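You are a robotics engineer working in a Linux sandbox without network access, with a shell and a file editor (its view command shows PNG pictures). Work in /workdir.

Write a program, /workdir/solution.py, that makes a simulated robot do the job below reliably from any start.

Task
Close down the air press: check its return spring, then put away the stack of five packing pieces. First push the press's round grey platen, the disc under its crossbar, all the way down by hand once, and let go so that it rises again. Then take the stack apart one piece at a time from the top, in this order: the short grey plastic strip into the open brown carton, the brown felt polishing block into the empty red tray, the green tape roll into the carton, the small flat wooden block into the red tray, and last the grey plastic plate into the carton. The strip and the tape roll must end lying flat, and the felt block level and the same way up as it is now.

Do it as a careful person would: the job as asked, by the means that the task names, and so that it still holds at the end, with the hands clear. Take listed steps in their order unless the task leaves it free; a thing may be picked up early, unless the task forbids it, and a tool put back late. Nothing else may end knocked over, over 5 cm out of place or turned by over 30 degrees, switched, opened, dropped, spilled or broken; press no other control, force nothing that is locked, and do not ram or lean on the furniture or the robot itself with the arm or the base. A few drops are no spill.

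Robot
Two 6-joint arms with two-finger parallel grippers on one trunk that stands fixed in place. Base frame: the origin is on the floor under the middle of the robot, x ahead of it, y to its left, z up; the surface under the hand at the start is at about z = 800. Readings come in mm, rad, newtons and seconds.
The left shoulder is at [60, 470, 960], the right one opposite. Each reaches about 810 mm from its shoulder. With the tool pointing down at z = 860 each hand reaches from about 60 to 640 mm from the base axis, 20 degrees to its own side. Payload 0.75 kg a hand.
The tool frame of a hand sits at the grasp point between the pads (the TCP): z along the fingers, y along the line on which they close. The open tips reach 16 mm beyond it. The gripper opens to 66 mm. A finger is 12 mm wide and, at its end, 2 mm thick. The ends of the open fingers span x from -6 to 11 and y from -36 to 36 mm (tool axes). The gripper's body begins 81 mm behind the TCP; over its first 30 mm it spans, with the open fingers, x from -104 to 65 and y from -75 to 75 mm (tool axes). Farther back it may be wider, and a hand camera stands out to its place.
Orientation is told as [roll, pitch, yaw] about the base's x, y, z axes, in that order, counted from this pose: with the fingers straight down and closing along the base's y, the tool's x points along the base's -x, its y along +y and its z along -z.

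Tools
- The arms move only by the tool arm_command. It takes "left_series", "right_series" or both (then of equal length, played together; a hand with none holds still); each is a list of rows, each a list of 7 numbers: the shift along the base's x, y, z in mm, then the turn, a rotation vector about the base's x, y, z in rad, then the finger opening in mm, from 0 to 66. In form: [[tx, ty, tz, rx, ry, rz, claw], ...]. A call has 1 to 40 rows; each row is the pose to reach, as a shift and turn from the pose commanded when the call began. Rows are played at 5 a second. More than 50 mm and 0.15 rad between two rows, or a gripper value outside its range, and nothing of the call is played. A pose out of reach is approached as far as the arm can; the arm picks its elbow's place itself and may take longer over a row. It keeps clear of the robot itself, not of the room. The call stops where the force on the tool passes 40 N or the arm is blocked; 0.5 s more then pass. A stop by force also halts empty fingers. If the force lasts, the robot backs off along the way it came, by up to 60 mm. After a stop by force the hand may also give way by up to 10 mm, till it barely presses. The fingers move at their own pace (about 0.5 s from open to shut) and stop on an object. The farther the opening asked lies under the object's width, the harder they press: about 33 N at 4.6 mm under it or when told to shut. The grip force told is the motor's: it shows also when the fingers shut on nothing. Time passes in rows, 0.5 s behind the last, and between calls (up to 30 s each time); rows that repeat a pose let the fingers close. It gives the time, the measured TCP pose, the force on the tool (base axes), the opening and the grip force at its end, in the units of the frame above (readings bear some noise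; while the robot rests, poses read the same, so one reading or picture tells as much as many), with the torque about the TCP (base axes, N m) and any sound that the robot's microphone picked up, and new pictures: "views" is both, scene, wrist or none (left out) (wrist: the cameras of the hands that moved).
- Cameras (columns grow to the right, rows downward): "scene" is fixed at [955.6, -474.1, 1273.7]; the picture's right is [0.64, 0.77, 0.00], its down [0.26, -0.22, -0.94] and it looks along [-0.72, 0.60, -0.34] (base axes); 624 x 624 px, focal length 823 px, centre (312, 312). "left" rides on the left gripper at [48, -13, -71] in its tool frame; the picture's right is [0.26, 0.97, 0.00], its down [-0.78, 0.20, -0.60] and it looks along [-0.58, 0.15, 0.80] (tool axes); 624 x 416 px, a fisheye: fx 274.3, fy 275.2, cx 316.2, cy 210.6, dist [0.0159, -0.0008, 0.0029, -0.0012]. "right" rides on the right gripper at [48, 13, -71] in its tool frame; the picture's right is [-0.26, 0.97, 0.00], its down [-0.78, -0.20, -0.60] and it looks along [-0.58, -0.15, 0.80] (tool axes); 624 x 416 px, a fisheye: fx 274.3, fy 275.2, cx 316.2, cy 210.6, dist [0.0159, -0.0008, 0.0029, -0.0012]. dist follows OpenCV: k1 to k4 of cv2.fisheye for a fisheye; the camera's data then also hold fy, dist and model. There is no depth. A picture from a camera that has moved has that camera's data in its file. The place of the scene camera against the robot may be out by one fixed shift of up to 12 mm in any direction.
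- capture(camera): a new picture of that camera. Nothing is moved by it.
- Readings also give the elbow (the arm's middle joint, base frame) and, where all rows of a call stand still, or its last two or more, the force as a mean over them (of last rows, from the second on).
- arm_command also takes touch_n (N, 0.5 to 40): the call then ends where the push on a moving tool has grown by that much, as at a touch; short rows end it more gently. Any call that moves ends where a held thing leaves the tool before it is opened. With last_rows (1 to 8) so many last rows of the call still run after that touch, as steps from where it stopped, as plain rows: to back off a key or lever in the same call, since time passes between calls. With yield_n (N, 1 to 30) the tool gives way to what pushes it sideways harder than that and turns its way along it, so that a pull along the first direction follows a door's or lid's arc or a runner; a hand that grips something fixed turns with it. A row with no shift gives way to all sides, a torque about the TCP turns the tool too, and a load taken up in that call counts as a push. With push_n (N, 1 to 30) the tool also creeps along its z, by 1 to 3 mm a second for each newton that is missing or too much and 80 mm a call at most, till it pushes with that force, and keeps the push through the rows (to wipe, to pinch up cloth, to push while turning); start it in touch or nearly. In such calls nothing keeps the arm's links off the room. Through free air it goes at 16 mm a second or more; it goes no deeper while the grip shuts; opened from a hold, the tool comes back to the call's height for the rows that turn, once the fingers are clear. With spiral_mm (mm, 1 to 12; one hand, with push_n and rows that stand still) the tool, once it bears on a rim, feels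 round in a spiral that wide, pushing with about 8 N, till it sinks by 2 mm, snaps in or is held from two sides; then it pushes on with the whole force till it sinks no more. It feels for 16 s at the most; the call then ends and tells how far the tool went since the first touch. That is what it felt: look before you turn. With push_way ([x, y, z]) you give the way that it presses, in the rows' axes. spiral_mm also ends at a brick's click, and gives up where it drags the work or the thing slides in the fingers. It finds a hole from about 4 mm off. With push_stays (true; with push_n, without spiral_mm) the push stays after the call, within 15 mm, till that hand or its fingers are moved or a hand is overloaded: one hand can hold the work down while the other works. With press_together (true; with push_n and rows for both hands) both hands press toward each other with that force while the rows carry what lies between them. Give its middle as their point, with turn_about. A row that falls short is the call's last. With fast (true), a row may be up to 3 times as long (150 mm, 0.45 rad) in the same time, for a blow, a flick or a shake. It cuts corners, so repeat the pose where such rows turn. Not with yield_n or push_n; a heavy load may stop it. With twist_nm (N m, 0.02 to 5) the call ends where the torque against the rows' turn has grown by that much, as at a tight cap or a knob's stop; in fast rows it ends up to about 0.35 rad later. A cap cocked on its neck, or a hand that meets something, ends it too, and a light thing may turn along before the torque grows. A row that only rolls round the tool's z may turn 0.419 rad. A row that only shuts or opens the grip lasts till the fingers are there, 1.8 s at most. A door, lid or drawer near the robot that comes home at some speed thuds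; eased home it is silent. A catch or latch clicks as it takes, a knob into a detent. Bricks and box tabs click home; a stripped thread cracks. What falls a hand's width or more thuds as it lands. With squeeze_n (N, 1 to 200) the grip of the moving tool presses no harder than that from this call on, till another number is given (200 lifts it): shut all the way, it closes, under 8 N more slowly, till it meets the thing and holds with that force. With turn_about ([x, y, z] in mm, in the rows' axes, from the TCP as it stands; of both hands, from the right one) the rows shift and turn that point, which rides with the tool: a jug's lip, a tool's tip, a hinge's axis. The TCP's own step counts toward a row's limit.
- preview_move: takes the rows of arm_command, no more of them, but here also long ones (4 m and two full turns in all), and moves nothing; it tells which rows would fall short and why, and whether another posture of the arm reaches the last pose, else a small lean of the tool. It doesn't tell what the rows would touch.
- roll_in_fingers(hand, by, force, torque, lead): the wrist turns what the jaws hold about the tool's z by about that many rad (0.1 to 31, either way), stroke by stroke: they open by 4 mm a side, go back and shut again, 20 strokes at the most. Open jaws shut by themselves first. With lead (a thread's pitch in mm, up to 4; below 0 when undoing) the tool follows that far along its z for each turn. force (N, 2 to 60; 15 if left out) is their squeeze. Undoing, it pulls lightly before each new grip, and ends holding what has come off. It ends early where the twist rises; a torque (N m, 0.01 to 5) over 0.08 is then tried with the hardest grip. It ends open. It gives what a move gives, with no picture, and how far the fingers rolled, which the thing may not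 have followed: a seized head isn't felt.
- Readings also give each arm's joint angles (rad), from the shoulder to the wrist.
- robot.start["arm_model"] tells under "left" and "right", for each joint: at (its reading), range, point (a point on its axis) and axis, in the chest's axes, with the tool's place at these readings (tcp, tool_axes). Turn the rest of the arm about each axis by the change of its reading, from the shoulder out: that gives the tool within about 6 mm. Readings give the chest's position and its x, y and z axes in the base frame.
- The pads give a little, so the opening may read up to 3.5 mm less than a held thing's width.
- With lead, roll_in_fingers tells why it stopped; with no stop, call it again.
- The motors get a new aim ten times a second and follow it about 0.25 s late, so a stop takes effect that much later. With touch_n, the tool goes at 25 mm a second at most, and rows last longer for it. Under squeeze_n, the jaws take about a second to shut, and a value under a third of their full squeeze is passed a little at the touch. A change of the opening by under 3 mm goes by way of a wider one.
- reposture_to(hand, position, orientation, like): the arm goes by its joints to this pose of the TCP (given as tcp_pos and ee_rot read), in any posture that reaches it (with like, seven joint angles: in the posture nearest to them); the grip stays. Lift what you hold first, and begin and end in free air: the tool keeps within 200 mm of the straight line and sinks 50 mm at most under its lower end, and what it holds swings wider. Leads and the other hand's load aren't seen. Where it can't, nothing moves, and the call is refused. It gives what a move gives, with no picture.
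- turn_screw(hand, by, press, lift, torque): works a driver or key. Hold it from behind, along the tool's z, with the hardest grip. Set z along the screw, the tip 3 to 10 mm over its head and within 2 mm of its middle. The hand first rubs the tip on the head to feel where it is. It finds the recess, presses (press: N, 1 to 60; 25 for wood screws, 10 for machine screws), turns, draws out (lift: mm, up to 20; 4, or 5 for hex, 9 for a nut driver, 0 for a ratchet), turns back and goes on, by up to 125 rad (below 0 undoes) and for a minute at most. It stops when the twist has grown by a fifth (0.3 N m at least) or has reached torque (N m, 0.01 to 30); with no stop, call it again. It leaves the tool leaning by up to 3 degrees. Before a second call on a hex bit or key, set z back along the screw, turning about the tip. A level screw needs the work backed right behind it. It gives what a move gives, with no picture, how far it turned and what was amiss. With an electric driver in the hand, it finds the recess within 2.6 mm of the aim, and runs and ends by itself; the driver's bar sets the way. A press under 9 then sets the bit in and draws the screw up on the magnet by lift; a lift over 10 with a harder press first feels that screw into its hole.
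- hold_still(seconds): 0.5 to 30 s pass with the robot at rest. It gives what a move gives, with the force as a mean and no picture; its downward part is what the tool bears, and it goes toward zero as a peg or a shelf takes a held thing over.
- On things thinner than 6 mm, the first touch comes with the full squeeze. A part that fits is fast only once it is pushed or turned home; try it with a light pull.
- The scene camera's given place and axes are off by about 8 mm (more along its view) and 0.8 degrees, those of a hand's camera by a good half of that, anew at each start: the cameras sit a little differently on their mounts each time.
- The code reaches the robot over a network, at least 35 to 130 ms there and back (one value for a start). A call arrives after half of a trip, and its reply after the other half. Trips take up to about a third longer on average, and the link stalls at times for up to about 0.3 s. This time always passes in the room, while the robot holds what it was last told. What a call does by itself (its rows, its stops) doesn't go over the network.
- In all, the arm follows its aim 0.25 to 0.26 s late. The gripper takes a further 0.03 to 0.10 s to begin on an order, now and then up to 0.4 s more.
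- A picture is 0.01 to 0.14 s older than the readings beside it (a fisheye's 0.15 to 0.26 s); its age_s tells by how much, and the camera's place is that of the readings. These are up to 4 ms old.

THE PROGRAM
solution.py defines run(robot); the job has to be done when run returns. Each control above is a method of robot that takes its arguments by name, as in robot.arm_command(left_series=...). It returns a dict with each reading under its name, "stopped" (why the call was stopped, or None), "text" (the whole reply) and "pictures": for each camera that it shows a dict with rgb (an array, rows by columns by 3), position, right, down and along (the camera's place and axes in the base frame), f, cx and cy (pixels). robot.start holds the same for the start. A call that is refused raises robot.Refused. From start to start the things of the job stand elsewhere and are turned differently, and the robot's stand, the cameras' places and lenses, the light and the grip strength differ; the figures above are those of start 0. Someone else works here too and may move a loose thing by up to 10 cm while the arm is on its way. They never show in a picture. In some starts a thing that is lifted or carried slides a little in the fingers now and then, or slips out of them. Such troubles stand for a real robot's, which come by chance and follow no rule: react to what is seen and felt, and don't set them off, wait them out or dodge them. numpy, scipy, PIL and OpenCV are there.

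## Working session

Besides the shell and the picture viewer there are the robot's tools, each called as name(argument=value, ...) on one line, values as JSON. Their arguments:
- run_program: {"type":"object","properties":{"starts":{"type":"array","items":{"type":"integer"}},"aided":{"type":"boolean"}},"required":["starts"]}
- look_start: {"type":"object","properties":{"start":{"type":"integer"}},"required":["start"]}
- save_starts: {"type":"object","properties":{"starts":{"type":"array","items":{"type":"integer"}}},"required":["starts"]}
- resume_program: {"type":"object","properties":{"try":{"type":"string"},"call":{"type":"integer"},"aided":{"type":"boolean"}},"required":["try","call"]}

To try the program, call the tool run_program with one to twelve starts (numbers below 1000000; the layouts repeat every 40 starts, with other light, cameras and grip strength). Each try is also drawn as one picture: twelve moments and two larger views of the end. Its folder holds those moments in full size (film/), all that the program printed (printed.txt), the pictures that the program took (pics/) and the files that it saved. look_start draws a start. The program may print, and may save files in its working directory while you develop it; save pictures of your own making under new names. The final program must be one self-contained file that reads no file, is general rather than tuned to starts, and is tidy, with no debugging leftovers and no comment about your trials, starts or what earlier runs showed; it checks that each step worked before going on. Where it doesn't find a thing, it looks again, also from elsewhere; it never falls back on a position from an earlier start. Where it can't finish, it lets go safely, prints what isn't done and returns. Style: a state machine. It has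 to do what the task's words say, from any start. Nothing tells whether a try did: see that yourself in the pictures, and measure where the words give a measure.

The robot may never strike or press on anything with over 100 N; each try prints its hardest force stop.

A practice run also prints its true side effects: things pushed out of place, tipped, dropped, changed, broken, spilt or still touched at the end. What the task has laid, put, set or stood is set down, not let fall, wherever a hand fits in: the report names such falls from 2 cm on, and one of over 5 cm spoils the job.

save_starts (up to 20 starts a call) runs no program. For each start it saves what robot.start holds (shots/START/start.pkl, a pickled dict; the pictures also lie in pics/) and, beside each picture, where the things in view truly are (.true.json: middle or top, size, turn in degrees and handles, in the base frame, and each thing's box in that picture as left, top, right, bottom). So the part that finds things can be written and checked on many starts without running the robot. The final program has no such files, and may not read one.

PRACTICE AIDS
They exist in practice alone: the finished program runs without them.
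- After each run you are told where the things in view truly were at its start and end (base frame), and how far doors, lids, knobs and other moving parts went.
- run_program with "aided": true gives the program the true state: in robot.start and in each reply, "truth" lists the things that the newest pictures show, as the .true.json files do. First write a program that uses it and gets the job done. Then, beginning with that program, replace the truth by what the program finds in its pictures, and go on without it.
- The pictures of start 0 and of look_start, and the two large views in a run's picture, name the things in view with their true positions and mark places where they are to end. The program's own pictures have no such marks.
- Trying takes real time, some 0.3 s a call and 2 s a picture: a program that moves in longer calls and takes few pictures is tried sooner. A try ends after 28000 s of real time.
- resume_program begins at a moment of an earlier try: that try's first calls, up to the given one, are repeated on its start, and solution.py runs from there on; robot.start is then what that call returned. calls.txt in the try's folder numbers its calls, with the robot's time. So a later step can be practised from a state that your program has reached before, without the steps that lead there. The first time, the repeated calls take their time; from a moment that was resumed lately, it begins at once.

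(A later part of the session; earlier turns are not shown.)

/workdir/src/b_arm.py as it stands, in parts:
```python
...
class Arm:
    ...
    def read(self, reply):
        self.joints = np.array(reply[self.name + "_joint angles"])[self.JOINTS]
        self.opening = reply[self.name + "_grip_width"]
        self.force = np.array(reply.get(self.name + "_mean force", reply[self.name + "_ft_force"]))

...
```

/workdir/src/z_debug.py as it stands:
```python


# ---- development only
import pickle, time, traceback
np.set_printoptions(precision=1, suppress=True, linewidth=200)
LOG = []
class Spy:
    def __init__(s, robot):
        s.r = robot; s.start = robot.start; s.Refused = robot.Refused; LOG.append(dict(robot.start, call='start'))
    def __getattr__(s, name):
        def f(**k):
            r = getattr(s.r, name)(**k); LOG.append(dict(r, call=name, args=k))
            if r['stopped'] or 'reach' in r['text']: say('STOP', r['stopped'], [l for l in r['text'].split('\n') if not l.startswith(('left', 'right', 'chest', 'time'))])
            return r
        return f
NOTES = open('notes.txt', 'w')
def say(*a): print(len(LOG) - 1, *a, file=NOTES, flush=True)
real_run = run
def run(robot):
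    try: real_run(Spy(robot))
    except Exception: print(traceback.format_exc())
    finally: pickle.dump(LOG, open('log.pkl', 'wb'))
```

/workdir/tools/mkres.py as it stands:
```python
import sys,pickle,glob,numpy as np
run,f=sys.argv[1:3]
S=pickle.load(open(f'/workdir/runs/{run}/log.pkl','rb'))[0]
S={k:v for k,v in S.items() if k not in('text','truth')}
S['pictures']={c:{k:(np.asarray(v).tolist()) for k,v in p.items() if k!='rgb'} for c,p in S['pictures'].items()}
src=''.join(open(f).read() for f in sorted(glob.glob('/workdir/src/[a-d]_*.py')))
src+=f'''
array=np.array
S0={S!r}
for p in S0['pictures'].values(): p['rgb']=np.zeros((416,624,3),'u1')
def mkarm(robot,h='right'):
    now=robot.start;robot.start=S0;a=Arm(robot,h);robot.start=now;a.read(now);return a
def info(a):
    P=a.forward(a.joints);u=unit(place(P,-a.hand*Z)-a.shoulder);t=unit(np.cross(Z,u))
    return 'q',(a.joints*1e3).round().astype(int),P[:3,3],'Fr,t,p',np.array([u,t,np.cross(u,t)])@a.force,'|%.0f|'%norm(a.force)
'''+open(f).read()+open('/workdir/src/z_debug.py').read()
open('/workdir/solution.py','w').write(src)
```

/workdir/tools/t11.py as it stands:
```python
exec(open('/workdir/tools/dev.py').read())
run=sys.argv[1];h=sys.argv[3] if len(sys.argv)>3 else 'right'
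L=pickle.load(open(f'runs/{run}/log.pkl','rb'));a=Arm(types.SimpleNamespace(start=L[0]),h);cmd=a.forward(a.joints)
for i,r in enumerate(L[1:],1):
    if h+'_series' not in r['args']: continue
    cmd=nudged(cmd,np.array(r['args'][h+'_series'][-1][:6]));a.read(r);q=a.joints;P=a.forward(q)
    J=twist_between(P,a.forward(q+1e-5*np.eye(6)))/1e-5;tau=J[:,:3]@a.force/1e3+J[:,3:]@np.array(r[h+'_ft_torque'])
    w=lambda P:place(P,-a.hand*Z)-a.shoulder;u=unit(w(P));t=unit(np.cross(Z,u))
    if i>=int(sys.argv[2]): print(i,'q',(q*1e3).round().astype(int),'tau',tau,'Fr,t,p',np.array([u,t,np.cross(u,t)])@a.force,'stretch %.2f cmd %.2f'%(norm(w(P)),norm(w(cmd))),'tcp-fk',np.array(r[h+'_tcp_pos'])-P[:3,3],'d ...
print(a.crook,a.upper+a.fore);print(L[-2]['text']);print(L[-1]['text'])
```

```bash
cd /workdir && tail -n +12 runs/011_start3/notes.txt | cut -c1-170; tail -n +12 runs/011_start9/notes.txt | sed 's/off \[[^]]*\]//; s/lag \[[^]]*\]//' | cut -c1-170
```

```text
11 [(np.float64(-1.7059345094110228), array([ -1. ,   2.5,  24.4, -36.7,  67.3,  -3.3,  -8.1])), (np.float64(-127.63169525958709), array([ -1. ,   0.6,  14.1, -36.8,  70.
12 go gap 30 rows 12 err [ 0.   0.5 -1.5  0.3  0.2  0.2] [-1.4 -0.2  4.1  4.8 -7.8  0.6] [ 2.4 19.1 10.3  2.6  3.8  1.3]
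13 look {'press': '0.89'} [700.7 -97.  800. ]
13 -1.3531715710573669 [ -1.    5.1  23.9 -41.9  62.1   2.6  -1.9]
15 look {'press': '0.89'} [700.7 -97.  800. ]
16 depth -26.7 off [-0.7 -1.1 -0.1 -0.2 -0.3 -0.1] bend 0.111 lag [  1. -46. 111. -32. -43.  43.] F [4.1 0.6 2.4] |5|
17 depth -24.7 off [ 0.5 -0.8  0.1  0.3  0.   0. ] bend 0.033 lag [  1. -13.  33.  -7. -17.   9.] F [1.6 1.5 2.6] |3|
18 depth -8.8 off [-3.   1.  -0.5 -0.9 -0.1  0.4] bend 0.122 lag [  1. -44. 122. -35. -49.  37.] F [-2.5  0.5  1. ] |3|
19 look {'press': '0.91'} [700.8 -96.9 800. ]
20 depth -11.5 off [ 1.3 -3.1  0.2  0.3 -0.  -0.3] bend 0.076 lag [  2. -33.  76. -20. -28.  21.] F [-10.7   0.3   5.5] |12|
21 depth -5.9 off [-0.1 -0.5  0.1  0.2  0.   0.2] bend 0.083 lag [  0. -38.  83. -16. -34.  21.] F [-12.9  -1.8   4.6] |14|
22 depth 15.0 off [-1.4 -1.2 -0.3 -0.5 -0.  -0.6] bend 0.005 lag [  1.  20.   5.   5.   6. -11.] F [-0.6  1.4 -1.6] |2|
23 depth -3.9 off [ 3.   0.1 -0.1  0.  -0.4  1.2] bend 0.045 lag [ -1. -30.  45. -12. -29.  -7.] F [-5.  -1.6  5.6] |8|
24 depth -1.3 off [ 0.3 -1.8 -0.1 -0.1 -0.2  0.1] bend 0.120 lag [ -2. -70. 120. -36. -62.  24.] F [-12.8  -2.1   7.9] |15|
25 STOP None []
25 depth -1.2 off [ 0.1 -1.3  0.1  0.3 -0.1  0. ] bend 0.111 lag [ -3. -73. 111. -36. -63.  24.] F [-12.6  -1.5   8.6] |15|
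26 depth -2.1 off [-0.  -0.2 -0.   0.1 -0.2  0.2] bend 0.090 lag [ -2. -71.  90. -35. -60.  17.] F [-4.2 -2.2  8.8] |10|
27 depth -1.9 off [ 0.2 -0.3 -0.3 -0.4 -0.2  0.4] bend 0.069 lag [ -2. -67.  69. -35. -57.   1.] F [ 6.1 -0.8 10. ] |12|
28 depth -2.1 off [-0.2 -1.1 -0.3 -0.5 -0.1  0. ] bend 0.057 lag [  0. -68.  57. -41. -49.  -7.] F [-3.  -2.4 12.1] |13|
29 depth 1.9 off [-0.6 -1.   0.   0.  -0.  -0.5] bend -0.008 lag [  2. -38.  -8. -34. -18. -22.] F [-0.5  2.3 12.2] |12|
30 depth -5.6 off [ 0.9 -1.3  0.  -0.   0.2  0.4] bend 0.040 lag [  1. -81.  40. -43. -39. -13.] F [-4.7  0.8 20.9] |21|
31 depth 3.8 off [-0.3 -0.4  0.   0.1 -0.2 -0.4] bend -0.001 lag [  3. -55.  -1. -40. -22. -18.] F [-1.3  4.5 18.8] |19|
32 depth -4.0 off [ 0.6 -0.4 -0.3 -0.5  0.   0.8] bend 0.054 lag [   2. -100.   54.  -52.  -48.  -15.] F [-6.6  0.4 23.1] |24|
33 depth 3.2 off [-0.8 -0.3 -0.1 -0.2 -0.1  0.1] bend 0.095 lag [   3. -119.   95.  -65.  -65.    0.] F [-5.1  1.3 23.7] |24|
34 depth 2.8 off [ 0.1 -1.1  0.7  1.1  0.5 -0.3] bend 0.045 lag [   1. -105.   45.  -43.  -45.   -9.] F [-7.2 -2.4 24. ] |25|
35 depth 5.2 off [-0.2 -0.6 -0.2 -0.3 -0.1  0.3] bend 0.075 lag [   0. -124.   75.  -53.  -58.   -3.] F [ 5.4  3.6 24. ] |25|
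36 depth 10.6 off [-1.   0.4 -0.7 -1.1 -0.6  0.5] bend 0.094 lag [   3. -131.   94.  -72.  -68.   -5.] F [-2.6  2.6 26.2] |26|
37 STOP None []
37 depth 18.3 off [-0.4 -1.3  0.1  0.2 -0.1 -0.2] bend 0.108 lag [   2. -136.  108.  -78.  -75.    6.] F [-8.1  1.6 24.9] |26|
38 depth 17.6 off [-0.5 -0.9  0.   0.  -0.1  0. ] bend 0.106 lag [   3. -143.  106.  -84.  -74.    9.] F [-14.    0.5  27.4] |31|
39 depth 27.1 off [-1.6 -1.  -0.4 -0.6 -0.3  0.3] bend 0.150 lag [   3. -160.  150.  -99.  -94.   19.] F [-8.3  2.6 24.8] |26|
40 depth 27.8 off [-1.1 -1.3 -0.2 -0.3 -0.1  0.3] bend 0.146 lag [   4. -164.  146. -101.  -92.   12.] F [ 0.4  3.3 26.7] |27|
41 STOP None []
41 depth 28.0 off [-1.3 -1.1 -0.1 -0.2 -0.   0.3] bend 0.146 lag [   4. -172.  146. -104.  -93.    7.] F [-0.3  3.2 27.8] |28|
42 depth 35.4 off [-2.1 -1.2 -0.1 -0.1 -0.1  0.1] bend 0.176 lag [   5. -185.  176. -114. -107.   18.] F [-21.7   0.6  28.7] |36|
44 depth 41.7 off [-2.1 -1.4  0.2  0.4 -0.   0.1] bend 0.195 lag [   4. -194.  195. -114. -121.   28.] F [-12.1   1.2  27.3] |30|
45 STOP None []
45 depth 42.0 off [-1.8 -1.5  0.4  0.8  0.  -0.3] bend 0.181 lag [   4. -196.  181. -113. -117.   37.] F [-22.2   0.5  27.5] |35|
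46 depth 51.8 off [-1.9 -1.7 -0.3 -0.4 -0.3  0.6] bend 0.202 lag [   2. -200.  202. -116. -134.   32.] F [23.5  2.7 24.7] |34|
47 depth 53.6 off [-2.7 -1.6 -0.3 -0.5 -0.2  0.7] bend 0.218 lag [   3. -213.  218. -124. -144.   27.] F [-12.   -0.4  26.1] |29|
48 depth 58.0 off [-2.4 -2.1 -0.1 -0.  -0.3  0.5] bend 0.230 lag [   2. -220.  230. -128. -156.   26.] F [29.9  2.1 24.2] |39|
49 STOP None []
49 depth 58.8 off [-2.2 -2.8  0.6  1.1  0.3 -0.1] bend 0.226 lag [  -1. -228.  226. -115. -158.   30.] F [-21.5  -3.4  26.2] |34|
50 STOP stopped in row 3 (right hand): the force on the tool passed its limit at 40 N (the readings are from after the stop); the commanded pose is now the measured one [
50 depth 56.8 off [-2.9 -2.  -0.3 -0.3 -0.6  0.5] bend 0.246 lag [ 0. 17.  8.  0.  0.  0.] F [-4.9  1.6  5.1] |7|
51 depth 12.2 off [1.  1.4 1.  1.6 0.9 1.4] bend 0.078 lag [ -0. -88.  78. -12. -29.  26.] F [-23.7  -2.4  21.9] |32|
52 depth 4.2 off [-0.7  3.1 -0.2 -0.2 -0.3  1.1] bend 0.061 lag [  3. -95.  61. -14. -34.  10.] F [-17.2  -2.4  23.5] |29|
53 depth 5.7 off [-0.8  2.3 -0.8 -1.2 -0.9  0.9] bend 0.090 lag [   8. -110.   90.  -43.  -57.   13.] F [-15.2  -2.5  23.1] |28|
54 depth 11.1 off [-0.5  2.2 -0.7 -0.9 -0.9  0.9] bend 0.095 lag [  11. -109.   95.  -58.  -74.    5.] F [13.8  3.7 20.5] |25|
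55 depth 12.3 off [-1.3  0.5  0.6  0.9  0.5  0.2] bend 0.090 lag [  10. -116.   90.  -42.  -73.    4.] F [-9.4 -0.9 22.3] |24|
56 STOP None ['stops so far: 1, the hardest at 40 N']
56 depth 12.5 off [-1.4  0.2  0.6  0.9  0.6  0.1] bend 0.090 lag [  10. -126.   90.  -28.  -72.    5.] F [-9.8 -0.7 21.9] |24|
57 depth 24.1 off [-2.6  0.9 -0.   0.  -0.2 -0.1] bend 0.130 lag [  13. -138.  130.  -42.  -88.   28.] F [-11.8   1.4  22.8] |26|
58 depth 28.9 off [-2.  -0.1 -0.2 -0.3 -0.4  0. ] bend 0.144 lag [  17. -145.  144.  -60.  -94.   41.] F [17.2  7.7 21.7] |29|
59 STOP None ['stops so far: 1, the hardest at 40 N']
59 depth 28.4 off [-2.2  0.3 -0.1 -0.2 -0.3  0.1] bend 0.146 lag [  22. -153.  146.  -76.  -95.   51.] F [14.7  7.2 22.6] |28|
60 depth 33.1 off [-2.2 -0.5  0.   0.   0.   0.3] bend 0.164 lag [  22. -165.  164.  -77. -104.   53.] F [-12.3   5.5  24.2] |28|
61 depth 35.5 off [-2.6 -0.1  0.5  0.8  0.4  0. ] bend 0.160 lag [  23. -170.  160.  -64. -101.   54.] F [-12.4   5.   25.5] |29|
62 depth 43.2 off [-2.5 -0.5 -0.3 -0.5 -0.3  0.4] bend 0.178 lag [  25. -176.  178.  -74. -112.   55.] F [20.1  7.4 23.1] |31|
63 STOP None ['stops so far: 1, the hardest at 40 N']
63 depth 43.6 off [-2.6 -0.5 -0.4 -0.6 -0.3  0.4] bend 0.179 lag [  29. -182.  179.  -87. -111.   52.] F [19.   7.7 23.9] |32|
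64 depth 46.4 off [-2.9 -0.9 -0.2 -0.2 -0.3  0.2] bend 0.200 lag [  31. -196.  200. -102. -121.   64.] F [-17.3   4.5  26.8] |32|
65 depth 48.5 off [-3.1 -0.6  0.1  0.1  0.   0.4] bend 0.202 lag [  33. -203.  202. -100. -124.   60.] F [-21.    5.7  28.2] |36|
66 STOP None ['stops so far: 1, the hardest at 40 N']
66 depth 48.5 off [-3.1 -0.6  0.1  0.1  0.   0.4] bend 0.202 lag [  35. -211.  202.  -99. -125.   58.] F [-19.7   4.9  28.4] |35|
67 depth 53.2 off [-3.3 -0.7  0.1  0.2 -0.1  0.2] bend 0.212 lag [  37. -218.  212. -103. -133.   64.] F [15.9  8.6 26.2] |32|
68 STOP stopped in row 3 (right hand): the force on the tool passed its limit at 40 N (the readings are from after the stop); the commanded pose is now the measured one [
68 depth 54.7 off [-3.6 -0.2 -0.3 -0.4 -0.6  1. ] bend 0.249 lag [ 0. 17.  8.  0.  0.  0.] F [-8.1  1.   5.9] |10|
69 depth 9.0 off [0.9 2.1 0.9 1.4 0.7 1.5] bend 0.066 lag [  1. -82.  66. -15. -26.  23.] F [-19.6  -1.8  22.7] |30|
70 depth 6.4 off [-0.2  2.9 -0.4 -0.5 -0.7  1.2] bend 0.085 lag [  4. -99.  85. -31. -51.  19.] F [ 0.4  1.6 19.2] |19|
71 depth 6.3 off [-0.7  1.2 -0.3 -0.5 -0.4  0.7] bend 0.085 lag [   6. -104.   85.  -38.  -58.   11.] F [-15.6  -1.9  21.4] |27|
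72 depth 9.5 off [-0.7  1.3 -0.3 -0.3 -0.6  0.3] bend 0.092 lag [  10. -108.   92.  -56.  -69.   18.] F [-12.9  -0.4  23. ] |26|
73 STOP None ['stops so far: 2, the hardest at 40 N']
73 depth 9.5 off [-0.7  1.3 -0.3 -0.3 -0.6  0.3] bend 0.092 lag [ 11. -92.  92. -59. -79.  15.] F [-11.2  -0.4  22.4] |25|
74 depth 8.2 off [-1.4  0.5  0.1  0.2  0.1  0. ] bend 0.085 lag [ 10. -79.  85. -47. -78.  11.] F [-10.5  -0.6  20.4] |23|
75 depth 10.3 off [-2.7 -2.   0.4  0.4  1.  -1. ] bend 0.006 lag [ 10. -30.   6.  -8. -25. -17.] F [-1.7  3.7 19.5] |20|
76 depth 2.4 off [-0.2 -1.4 -0.3 -0.4 -0.3 -0.4] bend 0.047 lag [ 11. -46.  47. -32. -37.   6.] F [-6.3  3.  19.1] |20|
77 depth 10.4 off [-0.4 -0.4 -0.3 -0.4 -0.3 -0.1] bend -0.008 lag [  7.   6.  -8. -17. -18. -19.] F [-2.1  4.4 11. ] |12|
78 depth 4.2 off [ 0.5 -1.1  0.2  0.4  0.2  0. ] bend 0.033 lag [  3. -11.  33. -15. -35.  -6.] F [-2.4 -1.4  9. ] |9|
79 depth 3.2 off [ 0.4 -1.  -0.2 -0.3 -0.4 -0.2] bend -0.001 lag [  1.  20.  -1. -14. -25. -16.] F [2.  1.5 4.3] |5|
80 depth -22.5 off [ 4.  -5.6 -0.   0.1 -0.3 -0.1] bend 0.108 lag [ -3. -54. 108. -48. -75.  28.] F [-8.8 -2.6 11.9] |15|
81 depth 6.3 off [-8.7  6.2  0.5  0.6  1.  -0.4] bend 0.020 lag [ -3.  36.  20.  -5. -21.   3.] F [ 2.5  2.2 -3.1] |5|
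82 depth 11.8 off [-8.   9.2  0.3  0.4  0.3  0.4] bend -0.001 lag [11. 64. -1. 13. -8. -1.] F [-1.1  5.5 -5.9] |8|
83 depth 11.1 off [-7.6  9.5  0.3  0.6  0.1  0.4] bend 0.003 lag [26. 73.  3. 18. -6. 12.] F [-0.5  8.  -8.3] |12|
84 depth 11.1 off [-7.9  9.4  0.3  0.5  0.2  0.5] bend 0.020 lag [41. 75. 20. 24. -9. 25.] F [ -0.    9.6 -10.9] |15|
85 depth 10.2 off [-7.9  9.8  0.4  0.5  0.4  0.7] bend 0.026 lag [56. 81. 26. 40. -9. 26.] F [ -0.1  12.1 -12. ] |17|
86 depth -15.5 off [-3.4  6.2  0.2  0.7 -0.7  1.1] bend 0.153 lag [ 70.   0. 153.  -3. -77.  88.] F [  4.   16.1 -10. ] |19|
87 depth -13.0 off [  5.5 -14.3   0.4   0.3   0.9  -1.5] bend 0.120 lag [ 44.  28. 120.  27. -51.  69.] F [-23.6   4.5 -11.8] |27|
88 depth 13.5 off [  1.1 -12.3   0.5   0.4   1.4  -2.8] bend 0.020 lag [ 22. 118.  20.  71.  25.  45.] F [ -3.9   8.3 -16.6] |19|
89 STOP stopped in row 3 (right hand): the arm was blocked; the commanded pose is now the measured one ['stops so far: 3, the hardest at 40 N', 'stopped in row 3 (right h
89 depth -9.4 off [10.3 -7.2 -2.8 -3.8 -3.5  0.8] bend 0.080 lag [ 0. 17.  8.  0.  0.  0.] F [-4.9 -2.   3.6] |6|
90 depth -4.0 off [ 0.7 -5.  -0.2 -0.6  0.3 -0.6] bend 0.043 lag [-11.  18.  43.  -7.  -3.  10.] F [ 1.  -2.5 -0.6] |3|
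91 depth -13.8 off [-7.2  5.   0.7  0.9  1.   0.1] bend 0.099 lag [ -1. -15.  99.  -6. -10.  40.] F [-15.3  -1.7   4. ] |16|
92 depth 6.5 off [-5.2  7.1 -0.1  0.  -0.3  0.5] bend -0.008 lag [ 0. 80. -8. 26. 25. -0.] F [-0.9  2.9 -8.6] |9|
93 depth -9.1 off [ 1.2 -1.6  0.   0.1 -0.1 -0. ] bend 0.001 lag [-0. 68.  1. 24. 19.  2.] F [ 1.   1.8 -9. ] |9|
94 depth -18.9 off [ 1.1 -2.9 -0.  -0.1  0.2 -0.3] bend -0.002 lag [-4. 69. -2. 27. 24. -1.] F [-0.1  0.8 -8.8] |9|
95 depth -26.7 off [-1.2  0.3  0.   0.   0.2 -0. ] bend 0.005 lag [-4. 67.  5. 27. 25.  1.] F [ 0.7  0.5 -9.1] |9|
96 depth -34.7 off [-0.9 -0.3 -0.1 -0.2  0.1 -0. ] bend -0.030 lag [ -4.  87. -30.  36.  42. -16.] F [-5.3  0.4 -9.1] |11|
97 look {'press': '0.91'} [700.8 -96.9 800. ]
98 STOP None ['stops so far: 3, the hardest at 40 N']
99 look {'press': '0.93'} [700.7 -96.9 800. ]
11 [(np.float64(10.272424533853364), array([   1. ,    3.8,   20.6,  -62.8, -137.8,   23.7,   -0.8])), (np.float64(-127.57210558117752), array([ -1. ,  -4.3,  16.6, -59.5
13 go gap 30 rows 41 err [-0.7 -0.4  0.1 -0.1  0.4 -0.8] [  1.1  15.2 -32.4   6.9  23.5 -13.3] [ 2.8 15.7  9.   2.1  3.3  1. ]
14 look {'tray': '0.38', 'press': '0.88', 'stack': '0.45'} [ 656.  -144.6  800. ]
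14 10.48762262752547 [   1.     3.8   20.4  -56.6 -142.8   18.5    5.9]
16 look {'press': '0.84'} [ 656.  -144.5  800. ]
17 depth -29.1  bend 0.055  F [-11.3   0.1   3.1] |12|
18 depth -2.6  bend 0.062  F [12.7  1.9 -7.5] |15|
19 look {'press': '0.84'} [ 655.9 -144.6  800. ]
20 depth -5.1  bend 0.087  F [-4.5 -0.7 -2.3] |5|
21 depth -1.7  bend 0.073  F [13.9 -0.  -2.6] |14|
22 depth -11.0  bend 0.040  F [-7.9  0.3  6. ] |10|
23 depth 4.7  bend 0.062  F [12.6  0.5 -1.6] |13|
24 depth -20.5  bend 0.027  F [-5.1  0.7 12.7] |14|
25 depth -0.6  bend 0.068  F [-10.4  -1.8   5.5] |12|
26 depth -2.3  bend 0.085  F [5.9 1.6 8.1] |10|
27 depth -2.0  bend 0.097  F [-2.4  2.2 10.1] |11|
28 STOP None []
28 depth -2.0  bend 0.043  F [-8.4  3.4 14.3] |17|
29 depth -1.4  bend 0.080  F [12.   3.  13.9] |19|
30 depth -1.3  bend 0.066  F [-7.1  2.2 18.1] |20|
31 depth -1.8  bend 0.083  F [-8.5  2.  17.8] |20|
32 depth -1.9  bend 0.071  F [14.4  4.2 19.2] |24|
33 depth -1.5  bend 0.080  F [12.9  2.8 19.8] |24|
34 depth 1.6  bend 0.106  F [19.5  3.3 19.7] |28|
35 depth 6.3  bend 0.102  F [-1.   2.  21.8] |22|
36 STOP None []
36 depth 7.8  bend 0.101  F [-0.2  1.9 21.8] |22|
37 depth 9.0  bend 0.071  F [-4.5  1.5 24.6] |25|
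38 depth 10.7  bend 0.071  F [ 8.4  2.8 25.2] |27|
39 depth 13.5  bend 0.085  F [11.4  4.2 27.1] |30|
40 depth 27.8  bend 0.132  F [-5.1  3.5 24.2] |25|
41 STOP None []
41 depth 27.8  bend 0.132  F [-5.3  4.  24.2] |25|
42 depth 35.5  bend 0.150  F [22.5  3.3 23.1] |32|
44 depth 38.6  bend 0.143  F [19.5  3.1 24.3] |31|
45 depth 43.0  bend 0.130  F [-0.   2.1 25.6] |26|
46 depth 45.7  bend 0.148  F [19.6  1.6 25.8] |32|
47 STOP None []
47 depth 46.2  bend 0.148  F [15.3  2.9 26.3] |31|
48 depth 50.9  bend 0.167  F [29.2  3.2 25.7] |39|
49 STOP stopped in row 3 (right hand): the force on the tool passed its limit at 40 N (the readings are from after the stop); the commanded pose is now the measured one [
49 depth 49.9  bend 0.195  F [25.2  1.3  4.6] |26|
50 depth 25.0  bend 0.041  F [-6.4  1.  14.5] |16|
51 depth 33.6  bend 0.038  F [ 8.   2.5 12.2] |15|
52 depth 30.3  bend 0.097  F [19.   0.1 11.6] |22|
53 depth 29.6  bend 0.078  F [ 1.4 -1.1 13.4] |13|
54 STOP None ['stops so far: 1, the hardest at 40 N']
54 depth 29.9  bend 0.071  F [-4.3 -2.2 14.9] |16|
55 depth 28.9  bend 0.069  F [ 5.5 -3.  12.2] |14|
56 depth 29.4  bend 0.099  F [-1.5 -0.4  9.8] |10|
57 depth 9.2  bend 0.026  F [-3.  -0.2 16.2] |17|
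58 depth 22.3  bend 0.106  F [20.6  0.4  3.8] |21|
59 depth 11.5  bend 0.057  F [-9.5  2.1  8.1] |13|
60 depth -1.6  bend 0.041  F [-7.8  0.7  9.7] |12|
61 depth -2.0  bend 0.022  F [-0.8 -0.5  3.8] |4|
62 depth -6.1  bend 0.020  F [-2.9 -0.6  3.1] |4|
63 depth 7.4  bend 0.120  F [21.2  0.4 -7.1] |22|
64 depth -23.2  bend 0.045  F [1.3 1.4 0. ] |2|
65 depth -34.3  bend 0.031  F [-6.3 -1.7  2.9] |7|
66 look {'press': '0.65'} [ 655.9 -144.6  800. ]
68 look {'tray': '0.70', 'press': '0.90', 'stack': '0.70'} [ 655.9 -144.5  800. ]
```

```bash
cd /workdir && python3 tools/t11.py 011_start3 34 | cut -c1-44 | head -16;python3 -c "
import pickle
L=pickle.load(open('runs/011_start3/log.pkl','rb'));print(L[0]['arm_model']['right']['range'])
for i in (25,37,49): print([l for l in L[i]['text'].split('\n') if 'reach' in l])
"; cat > tmp/exp5.py <<'E'
def run(robot):
    a=mkarm(robot);say(*info(a))
    for i in range(22):
        r=robot.arm_command(right_series=[[0,0,-5,0,0,0,66]]);a.read(r);say(*info(a),r['time'])
E
python3 tools/mkres.py 007_start9 tmp/exp5.py
```

```text
34 q [ 726 1173  241 -642  843 1082] tau [ -
35 q [ 728 1164  271 -660  829 1077] tau [  
36 q [ 731 1164  290 -675  820 1080] tau [  
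37 q [ 726 1164  304 -661  815 1098] tau [ -
38 q [ 726 1164  302 -658  815 1091] tau [ -
39 q [ 726 1155  346 -667  796 1098] tau [  
40 q [ 724 1157  342 -658  796 1094] tau [  
41 q [ 724 1157  342 -656  796 1094] tau [  
42 q [ 724 1152  372 -663  782 1110] tau [ -
43 q [ 724 1152  370 -663  782 1110] tau [ -
44 q [ 721 1150  391 -656  768 1117] tau [ -
45 q [ 721 1157  377 -653  775 1121] tau [ -
46 q [ 719 1161  398 -653  759 1101] tau [  
47 q [ 719 1155  414 -654  752 1103] tau [ -
48 q [ 717 1155  426 -654  742 1114] tau [  
49 q [ 714 1155  422 -637  745 1122] tau [ -
[[-3.05433, 3.05433], [-1.81514, 1.22173], [0.0, 0.0], [0.03491, 3.10669], [-3.05433, 3.05433], [-1.8326, 2.19911], [-3.05433, 3.05433]]
['right hand out of reach, approached as far as the arm can: row 1 (row 1: the arm is stretched; short by 3.0 mm and 0.0 rad)']
['right hand out of reach, approached as far as the arm can: row 2 (row 2: joint 2 at its end (1 is at the shoulder); short by 4.0 mm and 0.017 rad)']
['right hand out of reach, approached as far as the arm can: row 2 (row 2: joint 2 at its end (1 is at the shoulder); short by 4.0 mm and 0.017 rad)']
```

resume_program(try="007_start9", call=34)

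```text
start 9: the program ran to its end; ended at 102 s after 22 calls; force stops 1, the hardest at 40 N; side effects: press ram is still touched; picture: runs/012_start9/film.png
truly, at the start (base frame, mm): press platen middle [651.0, -143.0, 946.0], slid to -0.0 (shut 0.0, open 70.0); short grey plastic strip middle [360.0, -130.0, 882.0], turned -90.0 degrees; coaster carton middle [349.0, 16.0, 822.0], turned -85.0 degrees; felt polishing block middle [360.0, -130.0, 858.0], turned -90.0 degrees; red parts tray middle [328.0, -265.0, 816.0], turned -174.0 degrees; insulating tape middle [360.0, -130.0, 832.0], turned -90.0 degrees; wooden packing piece middle [360.0, -130.0, 819.0], turned -90.0 degrees; grey plastic plate middle [360.0, -130.0, 807.0], turned -90.0 degrees; clamp pad middle [527.0, -234.0, 830.0], slid to -0.0 (shut 0.0, open 30.0); work lamp button middle [454.0, -452.0, 1541.0], slid to -0.0 (shut 0.0, open 4.0); cork pad middle [565.0, 415.0, 811.0], turned -90.0 degrees; grooved pine coaster middle [555.0, 555.0, 806.0], turned -82.0 degrees; cork pad middle [566.0, 413.0, 808.0], turned -93.0 degrees; cork pad middle [565.0, 416.0, 805.0], turned -88.0 degrees; green cork tray middle [565.0, 415.0, 809.0], turned -90.0 degrees
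truly, at the end (base frame, mm): press platen middle [651.0, -143.0, 909.0], slid to 36.9 (shut 0.0, open 70.0); short grey plastic strip middle [360.0, -130.0, 882.0], turned -90.0 degrees; coaster carton middle [349.0, 16.0, 822.0], turned -85.0 degrees; felt polishing block middle [360.0, -130.0, 858.0], turned -90.0 degrees; red parts tray middle [328.0, -265.0, 816.0], turned -174.0 degrees; insulating tape middle [360.0, -130.0, 832.0], turned -90.0 degrees; wooden packing piece middle [360.0, -130.0, 819.0], turned -90.0 degrees; grey plastic plate middle [360.0, -130.0, 807.0], turned -90.0 degrees; grooved pine coaster middle [669.0, -264.0, 864.0], turned -90.0 degrees; clamp pad middle [527.0, -234.0, 830.0], slid to -0.0 (shut 0.0, open 30.0); pine blank middle [572.0, 147.0, 834.0], turned -88.0 degrees; blue glue dauber middle [690.0, 145.0, 826.0], turned -80.0 degrees; pine blank middle [571.0, 147.0, 822.0], turned -88.0 degrees; pine blank middle [572.0, 147.0, 810.0], turned -90.0 degrees; thin grey plastic shim middle [898.0, -75.0, 857.0], turned -90.0 degrees; transfer pusher middle [681.0, -369.0, 873.0], slid to -0.0 (shut 0.0, open 122.0)
truly, parts that move: press platen slides from 0 (shut) to 70 (open) mm: -0 at the start, -0 to 46.6 on the way, 36.9 at the end; clamp pad slides from 0 (shut) to 30 (open) mm: -0 at the start, -0 to -0 on the way, -0 at the end; work lamp button slides from 0 (shut) to 4 (open) mm: -0 at the start, -0 to -0 on the way, -0 at the end; tools drawer slides from 0 (shut) to 340 (open) mm: 0 at the start, 0 to 0 on the way, 0 at the end; fittings drawer slides from 0 (shut) to 340 (open) mm: 0 at the start, 0 to 0 on the way, 0 at the end; transfer pusher slides from 0 (shut) to 122 (open) mm: -0 at the start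, -0 to -0 on the way, -0 at the end
```

```bash
cd /workdir && cut -c1-200 runs/012_start9/notes.txt
```

```text
0 q [  742  1000   496  -613  1150 -2440] [629.3 -90.5 951.8] Fr,t,p [15.9  5.8 25.3] |30|
1 q [  744   998   513  -618  1138 -2429] [628.7 -89.5 947.9] Fr,t,p [16.8  6.2 27.4] |33| 85.0
2 q [  744   995   543  -628  1117 -2417] [628.9 -89.9 940.9] Fr,t,p [21.6  5.8 24. ] |33| 85.8
3 q [  744   995   545  -628  1115 -2416] [628.9 -89.8 940.2] Fr,t,p [ 1.2  6.4 28. ] |29| 86.6
4 q [  744   995   548  -632  1108 -2403] [629.6 -89.4 940. ] Fr,t,p [ 9.3  6.5 29.2] |31| 87.4
5 q [  744   993   562  -637  1096 -2395] [629.9 -89.2 937.3] Fr,t,p [10.8  6.7 29.7] |32| 88.2
6 q [  744   991   576  -644  1082 -2384] [630.5 -89.  935. ] Fr,t,p [11.9  7.1 30.9] |34| 89.1
7 q [  744   991   590  -649  1070 -2375] [630.6 -88.9 930.9] Fr,t,p [ 7.9  5.8 29.6] |31| 89.9
8 q [  742   991   597  -653  1061 -2365] [631.8 -89.7 929.2] Fr,t,p [ 4.9  6.1 32.8] |34| 90.7
9 q [  742   998   597  -656  1056 -2361] [632.3 -89.3 925.1] Fr,t,p [-4.7  7.3 33.6] |35| 91.5
10 q [  742  1002   609  -663  1044 -2351] [632.6 -89.4 919.3] Fr,t,p [ 4.1  6.1 32.1] |33| 92.2
11 q [  742  1005   613  -667  1037 -2346] [633.1 -89.1 916.6] Fr,t,p [-5.3  6.4 35.3] |36| 93.0
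12 q [  742  1009   623  -672  1023 -2335] [633.5 -88.5 911.5] Fr,t,p [ 2.7  6.8 34.7] |35| 93.8
13 q [  740  1012   630  -677  1011 -2328] [634.8 -88.9 908. ] Fr,t,p [ 6.2  7.8 35.6] |37| 94.8
14 STOP stopped in row 1 (right hand): the force on the tool passed its limit at 40 N (the readings are from after the stop); the commanded pose is now the measured one ['stops so far: 1, the hardest 
14 q [  742  1012   632  -689  1002 -2325] [635.7 -87.6 909.2] Fr,t,p [7.6 1.9 3.8] |9| 95.8
15 q [  744  1004   634  -700   998 -2321] [636.3 -86.7 915.3] Fr,t,p [22.6  2.1  8. ] |24| 96.6
16 q [  744   993   656  -712   979 -2309] [636.7 -86.5 916.7] Fr,t,p [27.9  2.4  8.1] |29| 97.4
17 q [  744   993   658  -714   976 -2300] [636.9 -86.4 916.3] Fr,t,p [11.7  2.4 11.4] |16| 98.2
18 q [  744   990   668  -728   963 -2290] [638.1 -86.4 916.8] Fr,t,p [17.   3.1 14.4] |23| 99.2
19 q [  744   991   667  -726   963 -2292] [638.  -86.1 916.3] Fr,t,p [-15.    3.   15.5] |22| 100.0
20 q [  744   991   667  -728   956 -2290] [638.7 -85.1 917. ] Fr,t,p [-7.1  3.3 18.3] |20| 100.8
21 q [  744   991   668  -735   949 -2278] [639.7 -84.6 917.9] Fr,t,p [ 9.6  2.3 19.1] |21| 101.6
22 q [  744   988   682  -752   935 -2269] [640.6 -84.9 917.1] Fr,t,p [21.3  3.6 21.9] |31| 102.4
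```

```bash
cd /workdir && ls . src tools tmp runs && wc -l src/*.py && cat src/a_geometry.py
```

```text
.:
__pycache__
pics
runs
shots
solution.py
src
start0
tmp
tools

runs:
003_start0
004_start20
005_start10
005_start4
006_start4
007_start3
007_start9
008_start3
009_start3
010_start9
011_start3
011_start9
012_start9

src:
a_geometry.py
b_arm.py
c_vision.py
d_plan.py
z_debug.py

tmp:
a.png
exp1.py
exp2.py
exp3.py
exp4.py
exp5.py
fingers.pkl
gripviews.pkl
press.png
presscams.pkl
presscams2.pkl
pressviews.pkl
run3cams.pkl
run3true.pkl
scenes0.png
scenes1.png
stack.png
startcams.pkl
startcams2.pkl
wr.png

tools:
carve.py
colstat.py
common.py
dev.py
ed.py
fit_finger.py
fit_global.py
fit_kin.py
fit_press.py
fit_press2.py
fit_run.py
fit_scene.py
fit_starts.py
gripov.py
kin.py
lagdata.py
mkres.py
t1.py
t10.py
t11.py
t2.py
t3.py
t4.py
t5.py
t6.py
t7.py
t8.py
t9.py
vis.py
  241 src/a_geometry.py
  172 src/b_arm.py
  312 src/c_vision.py
  115 src/d_plan.py
   22 src/z_debug.py
  862 total
"""Close down the air press: push its platen down once, then put away the stack.

Lengths are in mm and angles in rad; a pose is a 4 x 4 matrix. One Kalman filter, fed with the
outlines that the hand cameras see, learns where the things are and how far each hand is off its
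readings. The state machine at the end of the file (Job) acts on that estimate.
"""
import functools
import itertools

import cv2
import numpy as np
from numpy.linalg import inv, norm
from scipy.spatial import ConvexHull
from scipy.spatial.transform import Rotation

BENCH = 800.0       # height of the work surface
WIDE_OPEN = 66.0    # largest finger opening
TIP = np.array([4.3, 0.0, 16.3])    # middle of the fingertips, tool frame
BAR_ANGLE = 0.681   # direction of the press's crossbar
PLATEN_RADIUS, PLATEN_TOP, PLATEN_STROKE = 32.5, 148.0, 70.0
X, Y, Z = np.eye(3)
RANDOM = np.random.default_rng(0)


# ------------------------------------------------------------------ rigid motions

def frame(position=(0, 0, 0), rotation=np.eye(3)):
    """Pose, or array of poses, from positions and rotation matrices."""
    position = np.asarray(position, float)
    pose = np.zeros(np.broadcast_shapes(position.shape[:-1], rotation.shape[:-2]) + (4, 4))
    pose[..., :3, :3], pose[..., :3, 3], pose[..., 3, 3] = rotation, position, 1
    return pose


def turn(vector):
    """Rotation matrices of rotation vectors."""
    vector = np.array(vector, float)
    return Rotation.from_rotvec(vector.reshape(-1, 3)).as_matrix().reshape(vector.shape + (3,))


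def about(axis, angle):
    return turn(np.multiply.outer(angle, axis))


def place(pose, points):
    """Points of a pose's own frame in the outer frame."""
    if np.ndim(points) == 1:
        return pose[..., :3, :3] @ points + pose[..., :3, 3]
    return points @ pose[..., :3, :3].swapaxes(-1, -2) + pose[..., None, :3, 3]


def shifted(pose, shift):
    return frame(pose[..., :3, 3] + shift, pose[..., :3, :3])


def nudged(pose, twist):
    """The pose shifted by twist[:3] and turned about its own origin by twist[3:]."""
    return frame(pose[..., :3, 3] + twist[..., :3], turn(twist[..., 3:]) @ pose[..., :3, :3])


def twist_between(start, end):
    change = end[..., :3, :3] @ start[..., :3, :3].swapaxes(-1, -2)
    vector = Rotation.from_matrix(change.reshape(-1, 3, 3)).as_rotvec().reshape(change.shape[:-1])
    return np.concatenate([end[..., :3, 3] - start[..., :3, 3], vector], -1)


def unit(vector):
    return vector / (norm(vector, axis=-1, keepdims=True) + 1e-12)


def ramp(value, zero_at, one_at):
    return np.clip((value - zero_at) / (one_at - zero_at), 0, 1)


def grid(*axes):
    """Every combination of the given values, as one array per axis."""
    return [values.ravel() for values in np.meshgrid(*axes, indexing="ij")]


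def circle(count):
    return np.arange(count) * 2 * np.pi / count


def evolve(guesses, score, mutate, scales, keep, brood):
    """Random search that breeds from the best guesses at shrinking scales; gives the winner."""
    for scale in scales:
        best = guesses[np.argsort(-score(guesses, scale))[:keep]]
        guesses = np.concatenate([best, mutate(np.repeat(best, brood, 0), scale)])
    return guesses[np.argmax(score(guesses, scales[-1]))]


# ------------------------------------------------------------------ shapes

class Solid:
    """A convex body: its face planes and points spread along its edges."""

    def __init__(self, corners, colour=None, step=4.0, creased=False, skip=lambda point: False):
        self.corners, self.colour = np.array(corners, float), colour
        hull = ConvexHull(self.corners)
        self.planes = np.unique(hull.equations.round(6), axis=0)
        samples = []
        for face, neighbours in enumerate(hull.neighbors):
            for corner, other in enumerate(neighbours):
                first, second = hull.equations[[face, other], :3]
                if other < face or first @ second > 0.9999:
                    continue
                start, end = self.corners[np.delete(hull.simplices[face], corner)]
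                count = max(1, round(norm(end - start) / step))
                span = unit(np.cross(first, second)) * norm(end - start) / count
                samples += [(start + (end - start) * (i + 0.5) / count, span, first, second)
                            for i in range(count)]
        samples = [sample for sample in samples if not skip(sample[0])]
        self.points, self.spans, self.first, self.second = np.array(samples).swapaxes(0, 1)
        self.creases = creased & ((self.first * self.second).sum(1) < 0.5)

    def distance(self, points):
        """A lower bound of the distance of points from the body, negative inside."""
        return functools.reduce(np.maximum, (points @ plane[:3] + plane[3] for plane in self.planes))

    def entry(self, eye, rays):
        """After how many times its length each ray from the eye enters the body (inf: never)."""
        slope = rays @ self.planes[:, :3].T
        crossing = -(eye @ self.planes[:, :3].T + self.planes[:, 3]) / np.where(slope == 0, 1e-12, slope)
        enter = np.where(slope < 0, crossing, 0).max(-1)
        return np.where(enter < np.where(slope >= 0, crossing, np.inf).min(-1), enter, np.inf)


def cuboid(xs, ys, zs):
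    return np.array(list(itertools.product(xs, ys, zs)), float)


def slab(length, width, *heights):
    return cuboid((-length / 2, length / 2), (-width / 2, width / 2), heights)


def drum(diameter, *heights, sides=36):
    angle, height = grid(circle(sides), heights)
    return np.c_[diameter / 2 * np.cos(angle), diameter / 2 * np.sin(angle), height]


def hose(radius, *course):
    """Corners of the straight pieces that stand for a hose."""
    knot = slab(2 * radius, 2 * radius, -radius, radius)
    return [np.vstack([knot + start, knot + end]) for start, end in itertools.pairwise(course)]


def finger(side, opening, back):
    """Corners of a finger from its tip to the tool's z = back; it tapers evenly."""
    length = TIP[2] - back
    root = cuboid((-0.8 - 0.353 * length, 9.4 + 0.201 * length), (0.088 * length, 0.455 * length), [back])
    corners = np.vstack([cuboid((-0.8, 9.4), (0, 0.4), [TIP[2]]), root])
    return (corners + Y * opening / 2) * (1, side, 1)


@functools.cache
def hand_solids(opening):
    """The two fingers, their carriages, the rail, the motor, the two cameras and the wrist."""
    parts = [finger(side, opening, -57) for side in (-1, 1)]
    parts += [(cuboid((-21, 17), (4, 28), (-80, -57)) + Y * opening / 2) * (1, side, 1) for side in (-1, 1)]
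    parts += [cuboid((-25, 15), (-75, 75), (-100, -73)), cuboid((-36, 15), (-20, 20), (-165, -100)),
              cuboid((38, 65), (-26, 26), (-90, -66)), cuboid((-111, -36), (-22, 22), (-135, -95)),
              cuboid((-30, 30), (-30, 30), (-220, -140))]
    return [Solid(corners, step=100) for corners in parts]


class Thing:
    """Something to be found: the solids that show in pictures, and those that are in the way."""

    def __init__(self, name, looks, body=None, masks=()):
        self.name, self.looks, self.body = name, looks, looks if body is None else body
        self.masks = masks      # solids of its own that can hide its outline
        self.colour = looks[0].colour
        self.corners = np.vstack([solid.corners for solid in looks])
        self.size = np.ptp(self.corners, axis=0)
        self.grips = [(side * axis, np.zeros(3), width) for axis, width in zip((X, Y, Z), self.size)
                      for side in (-1, 1) if width < WIDE_OPEN - 5]     # closing axis, middle, width
        self.pose = None        # in the base frame, or in the tool frame of the holder
        self.holder = None
        self.slots = None       # its place in the filter's state

    def top(self):
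        return place(self.pose, self.corners)[:, 2].max()


def make_block(name, length, width, height, colour):
    return Thing(name, [Solid(slab(length, width, -height / 2, height / 2), colour)])


def make_felt_block():
    sole = Solid(slab(60, 40, -16, -10), "pale")
    back = Solid(np.vstack([slab(59, 39, -10, 12.5), slab(57, 37, 15), slab(52, 32, 16)]), "brown")
    return Thing("felt block", [back, sole], [Solid(slab(60, 40, -16, 16), "brown")], [sole])


def make_tape_roll():
    roll = Thing("tape roll", [Solid(drum(62, -9.5, 9.5), "green")],
                 [Solid(drum(62.5, -9.5, 9.5, sides=18), "green")])
    roll.grips = [(side * axis, 25 * spoke, width) for spoke in drum(2, 0, sides=24)
                  for axis, width in ((spoke, 12), (Z, 19)) for side in (-1, 1)]
    return roll


def make_stack(pieces):
    """The pieces, top one first, as one thing, and the height of each one's middle in it."""
    thickness = np.array([piece.size[2] for piece in pieces])
    heights = thickness.sum() / 2 - np.cumsum(thickness) + thickness / 2
    looks = [Solid(solid.corners + height * Z, solid.colour, 8)
             for piece, height in zip(pieces, heights) for solid in piece.looks]
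    looks.sort(key=lambda solid: solid.colour in ("grey", "pale"))      # a telling colour first
    return Thing("stack", looks, masks=looks), heights


def make_container(name, length, width, height, colour):
    half, wall = height / 2, 2.5
    shell = np.vstack([slab(length - 1.8, width - 1.8, -half), slab(length - 0.5, width - 0.5, half)])
    walls = [slab(wall, width, -half, half) + side * X * (length - wall) / 2 for side in (-1, 1)]
    walls += [slab(length, wall, -half, half) + side * Y * (width - wall) / 2 for side in (-1, 1)]
    floor = Solid(slab(length, width, -half, wall - half), colour, step=200)
    shell = Solid(shell, colour, 5, skip=lambda point: point[2] < 0 and abs(point[:2]).min() < 44)  # labels
    return Thing(name, [shell], [Solid(corners, colour, 6) for corners in walls] + [floor])


def make_fingers(opening):
    return Thing("fingers", [Solid(finger(side, opening, -32), "dark", 2, skip=lambda point: point[2] < -31)
                             for side in (-1, 1)])


def make_press():
    """The press, about the point of the bench under its ram; its x points away from the operator."""
    bar = Solid(slab(227, 19, 152, 170.5) @ about(Z, BAR_ANGLE).T, None, 6)
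    cylinder = Solid(drum(23, 170, 280, sides=16), None, 6)
    pipe = Solid(drum(9.3, 5, 130, sides=12) + (-110.8, 16.4, 0), None, 8)
    parts = [slab(28, 28, 0, 152) + side * np.array([81, 65, 0]) for side in (-1, 1)]
    parts += [slab(14, 14, 170, 178) + (-81, -65, 0), drum(26, 170, 297, sides=6)]
    parts += hose(6, (-111, 16, 0), (-111, 16, 130))
    parts += hose(5, (-111, 16, 124), (-108, -100, 124), (-112, -125, 50))
    parts += hose(5, (0, 0, 278), (-14, 40, 278), (-20, 100, 262), (-21, 135, 230), (-21, 143, 60))
    parts += [cuboid((-35, 90), (-160, 45), (0, 60)), cuboid((-165, -35), (-210, 31), (0, 55)),
              cuboid((-146, -15), (225, 450), (0, 48)), cuboid((-142, 60), (-300, -210), (0, 90)),
              cuboid((-190, -130), (-310, -255), (0, 700))]
    return Thing("press", [bar, cylinder, pipe], [bar] + [Solid(corners, step=8) for corners in parts], [bar])
```

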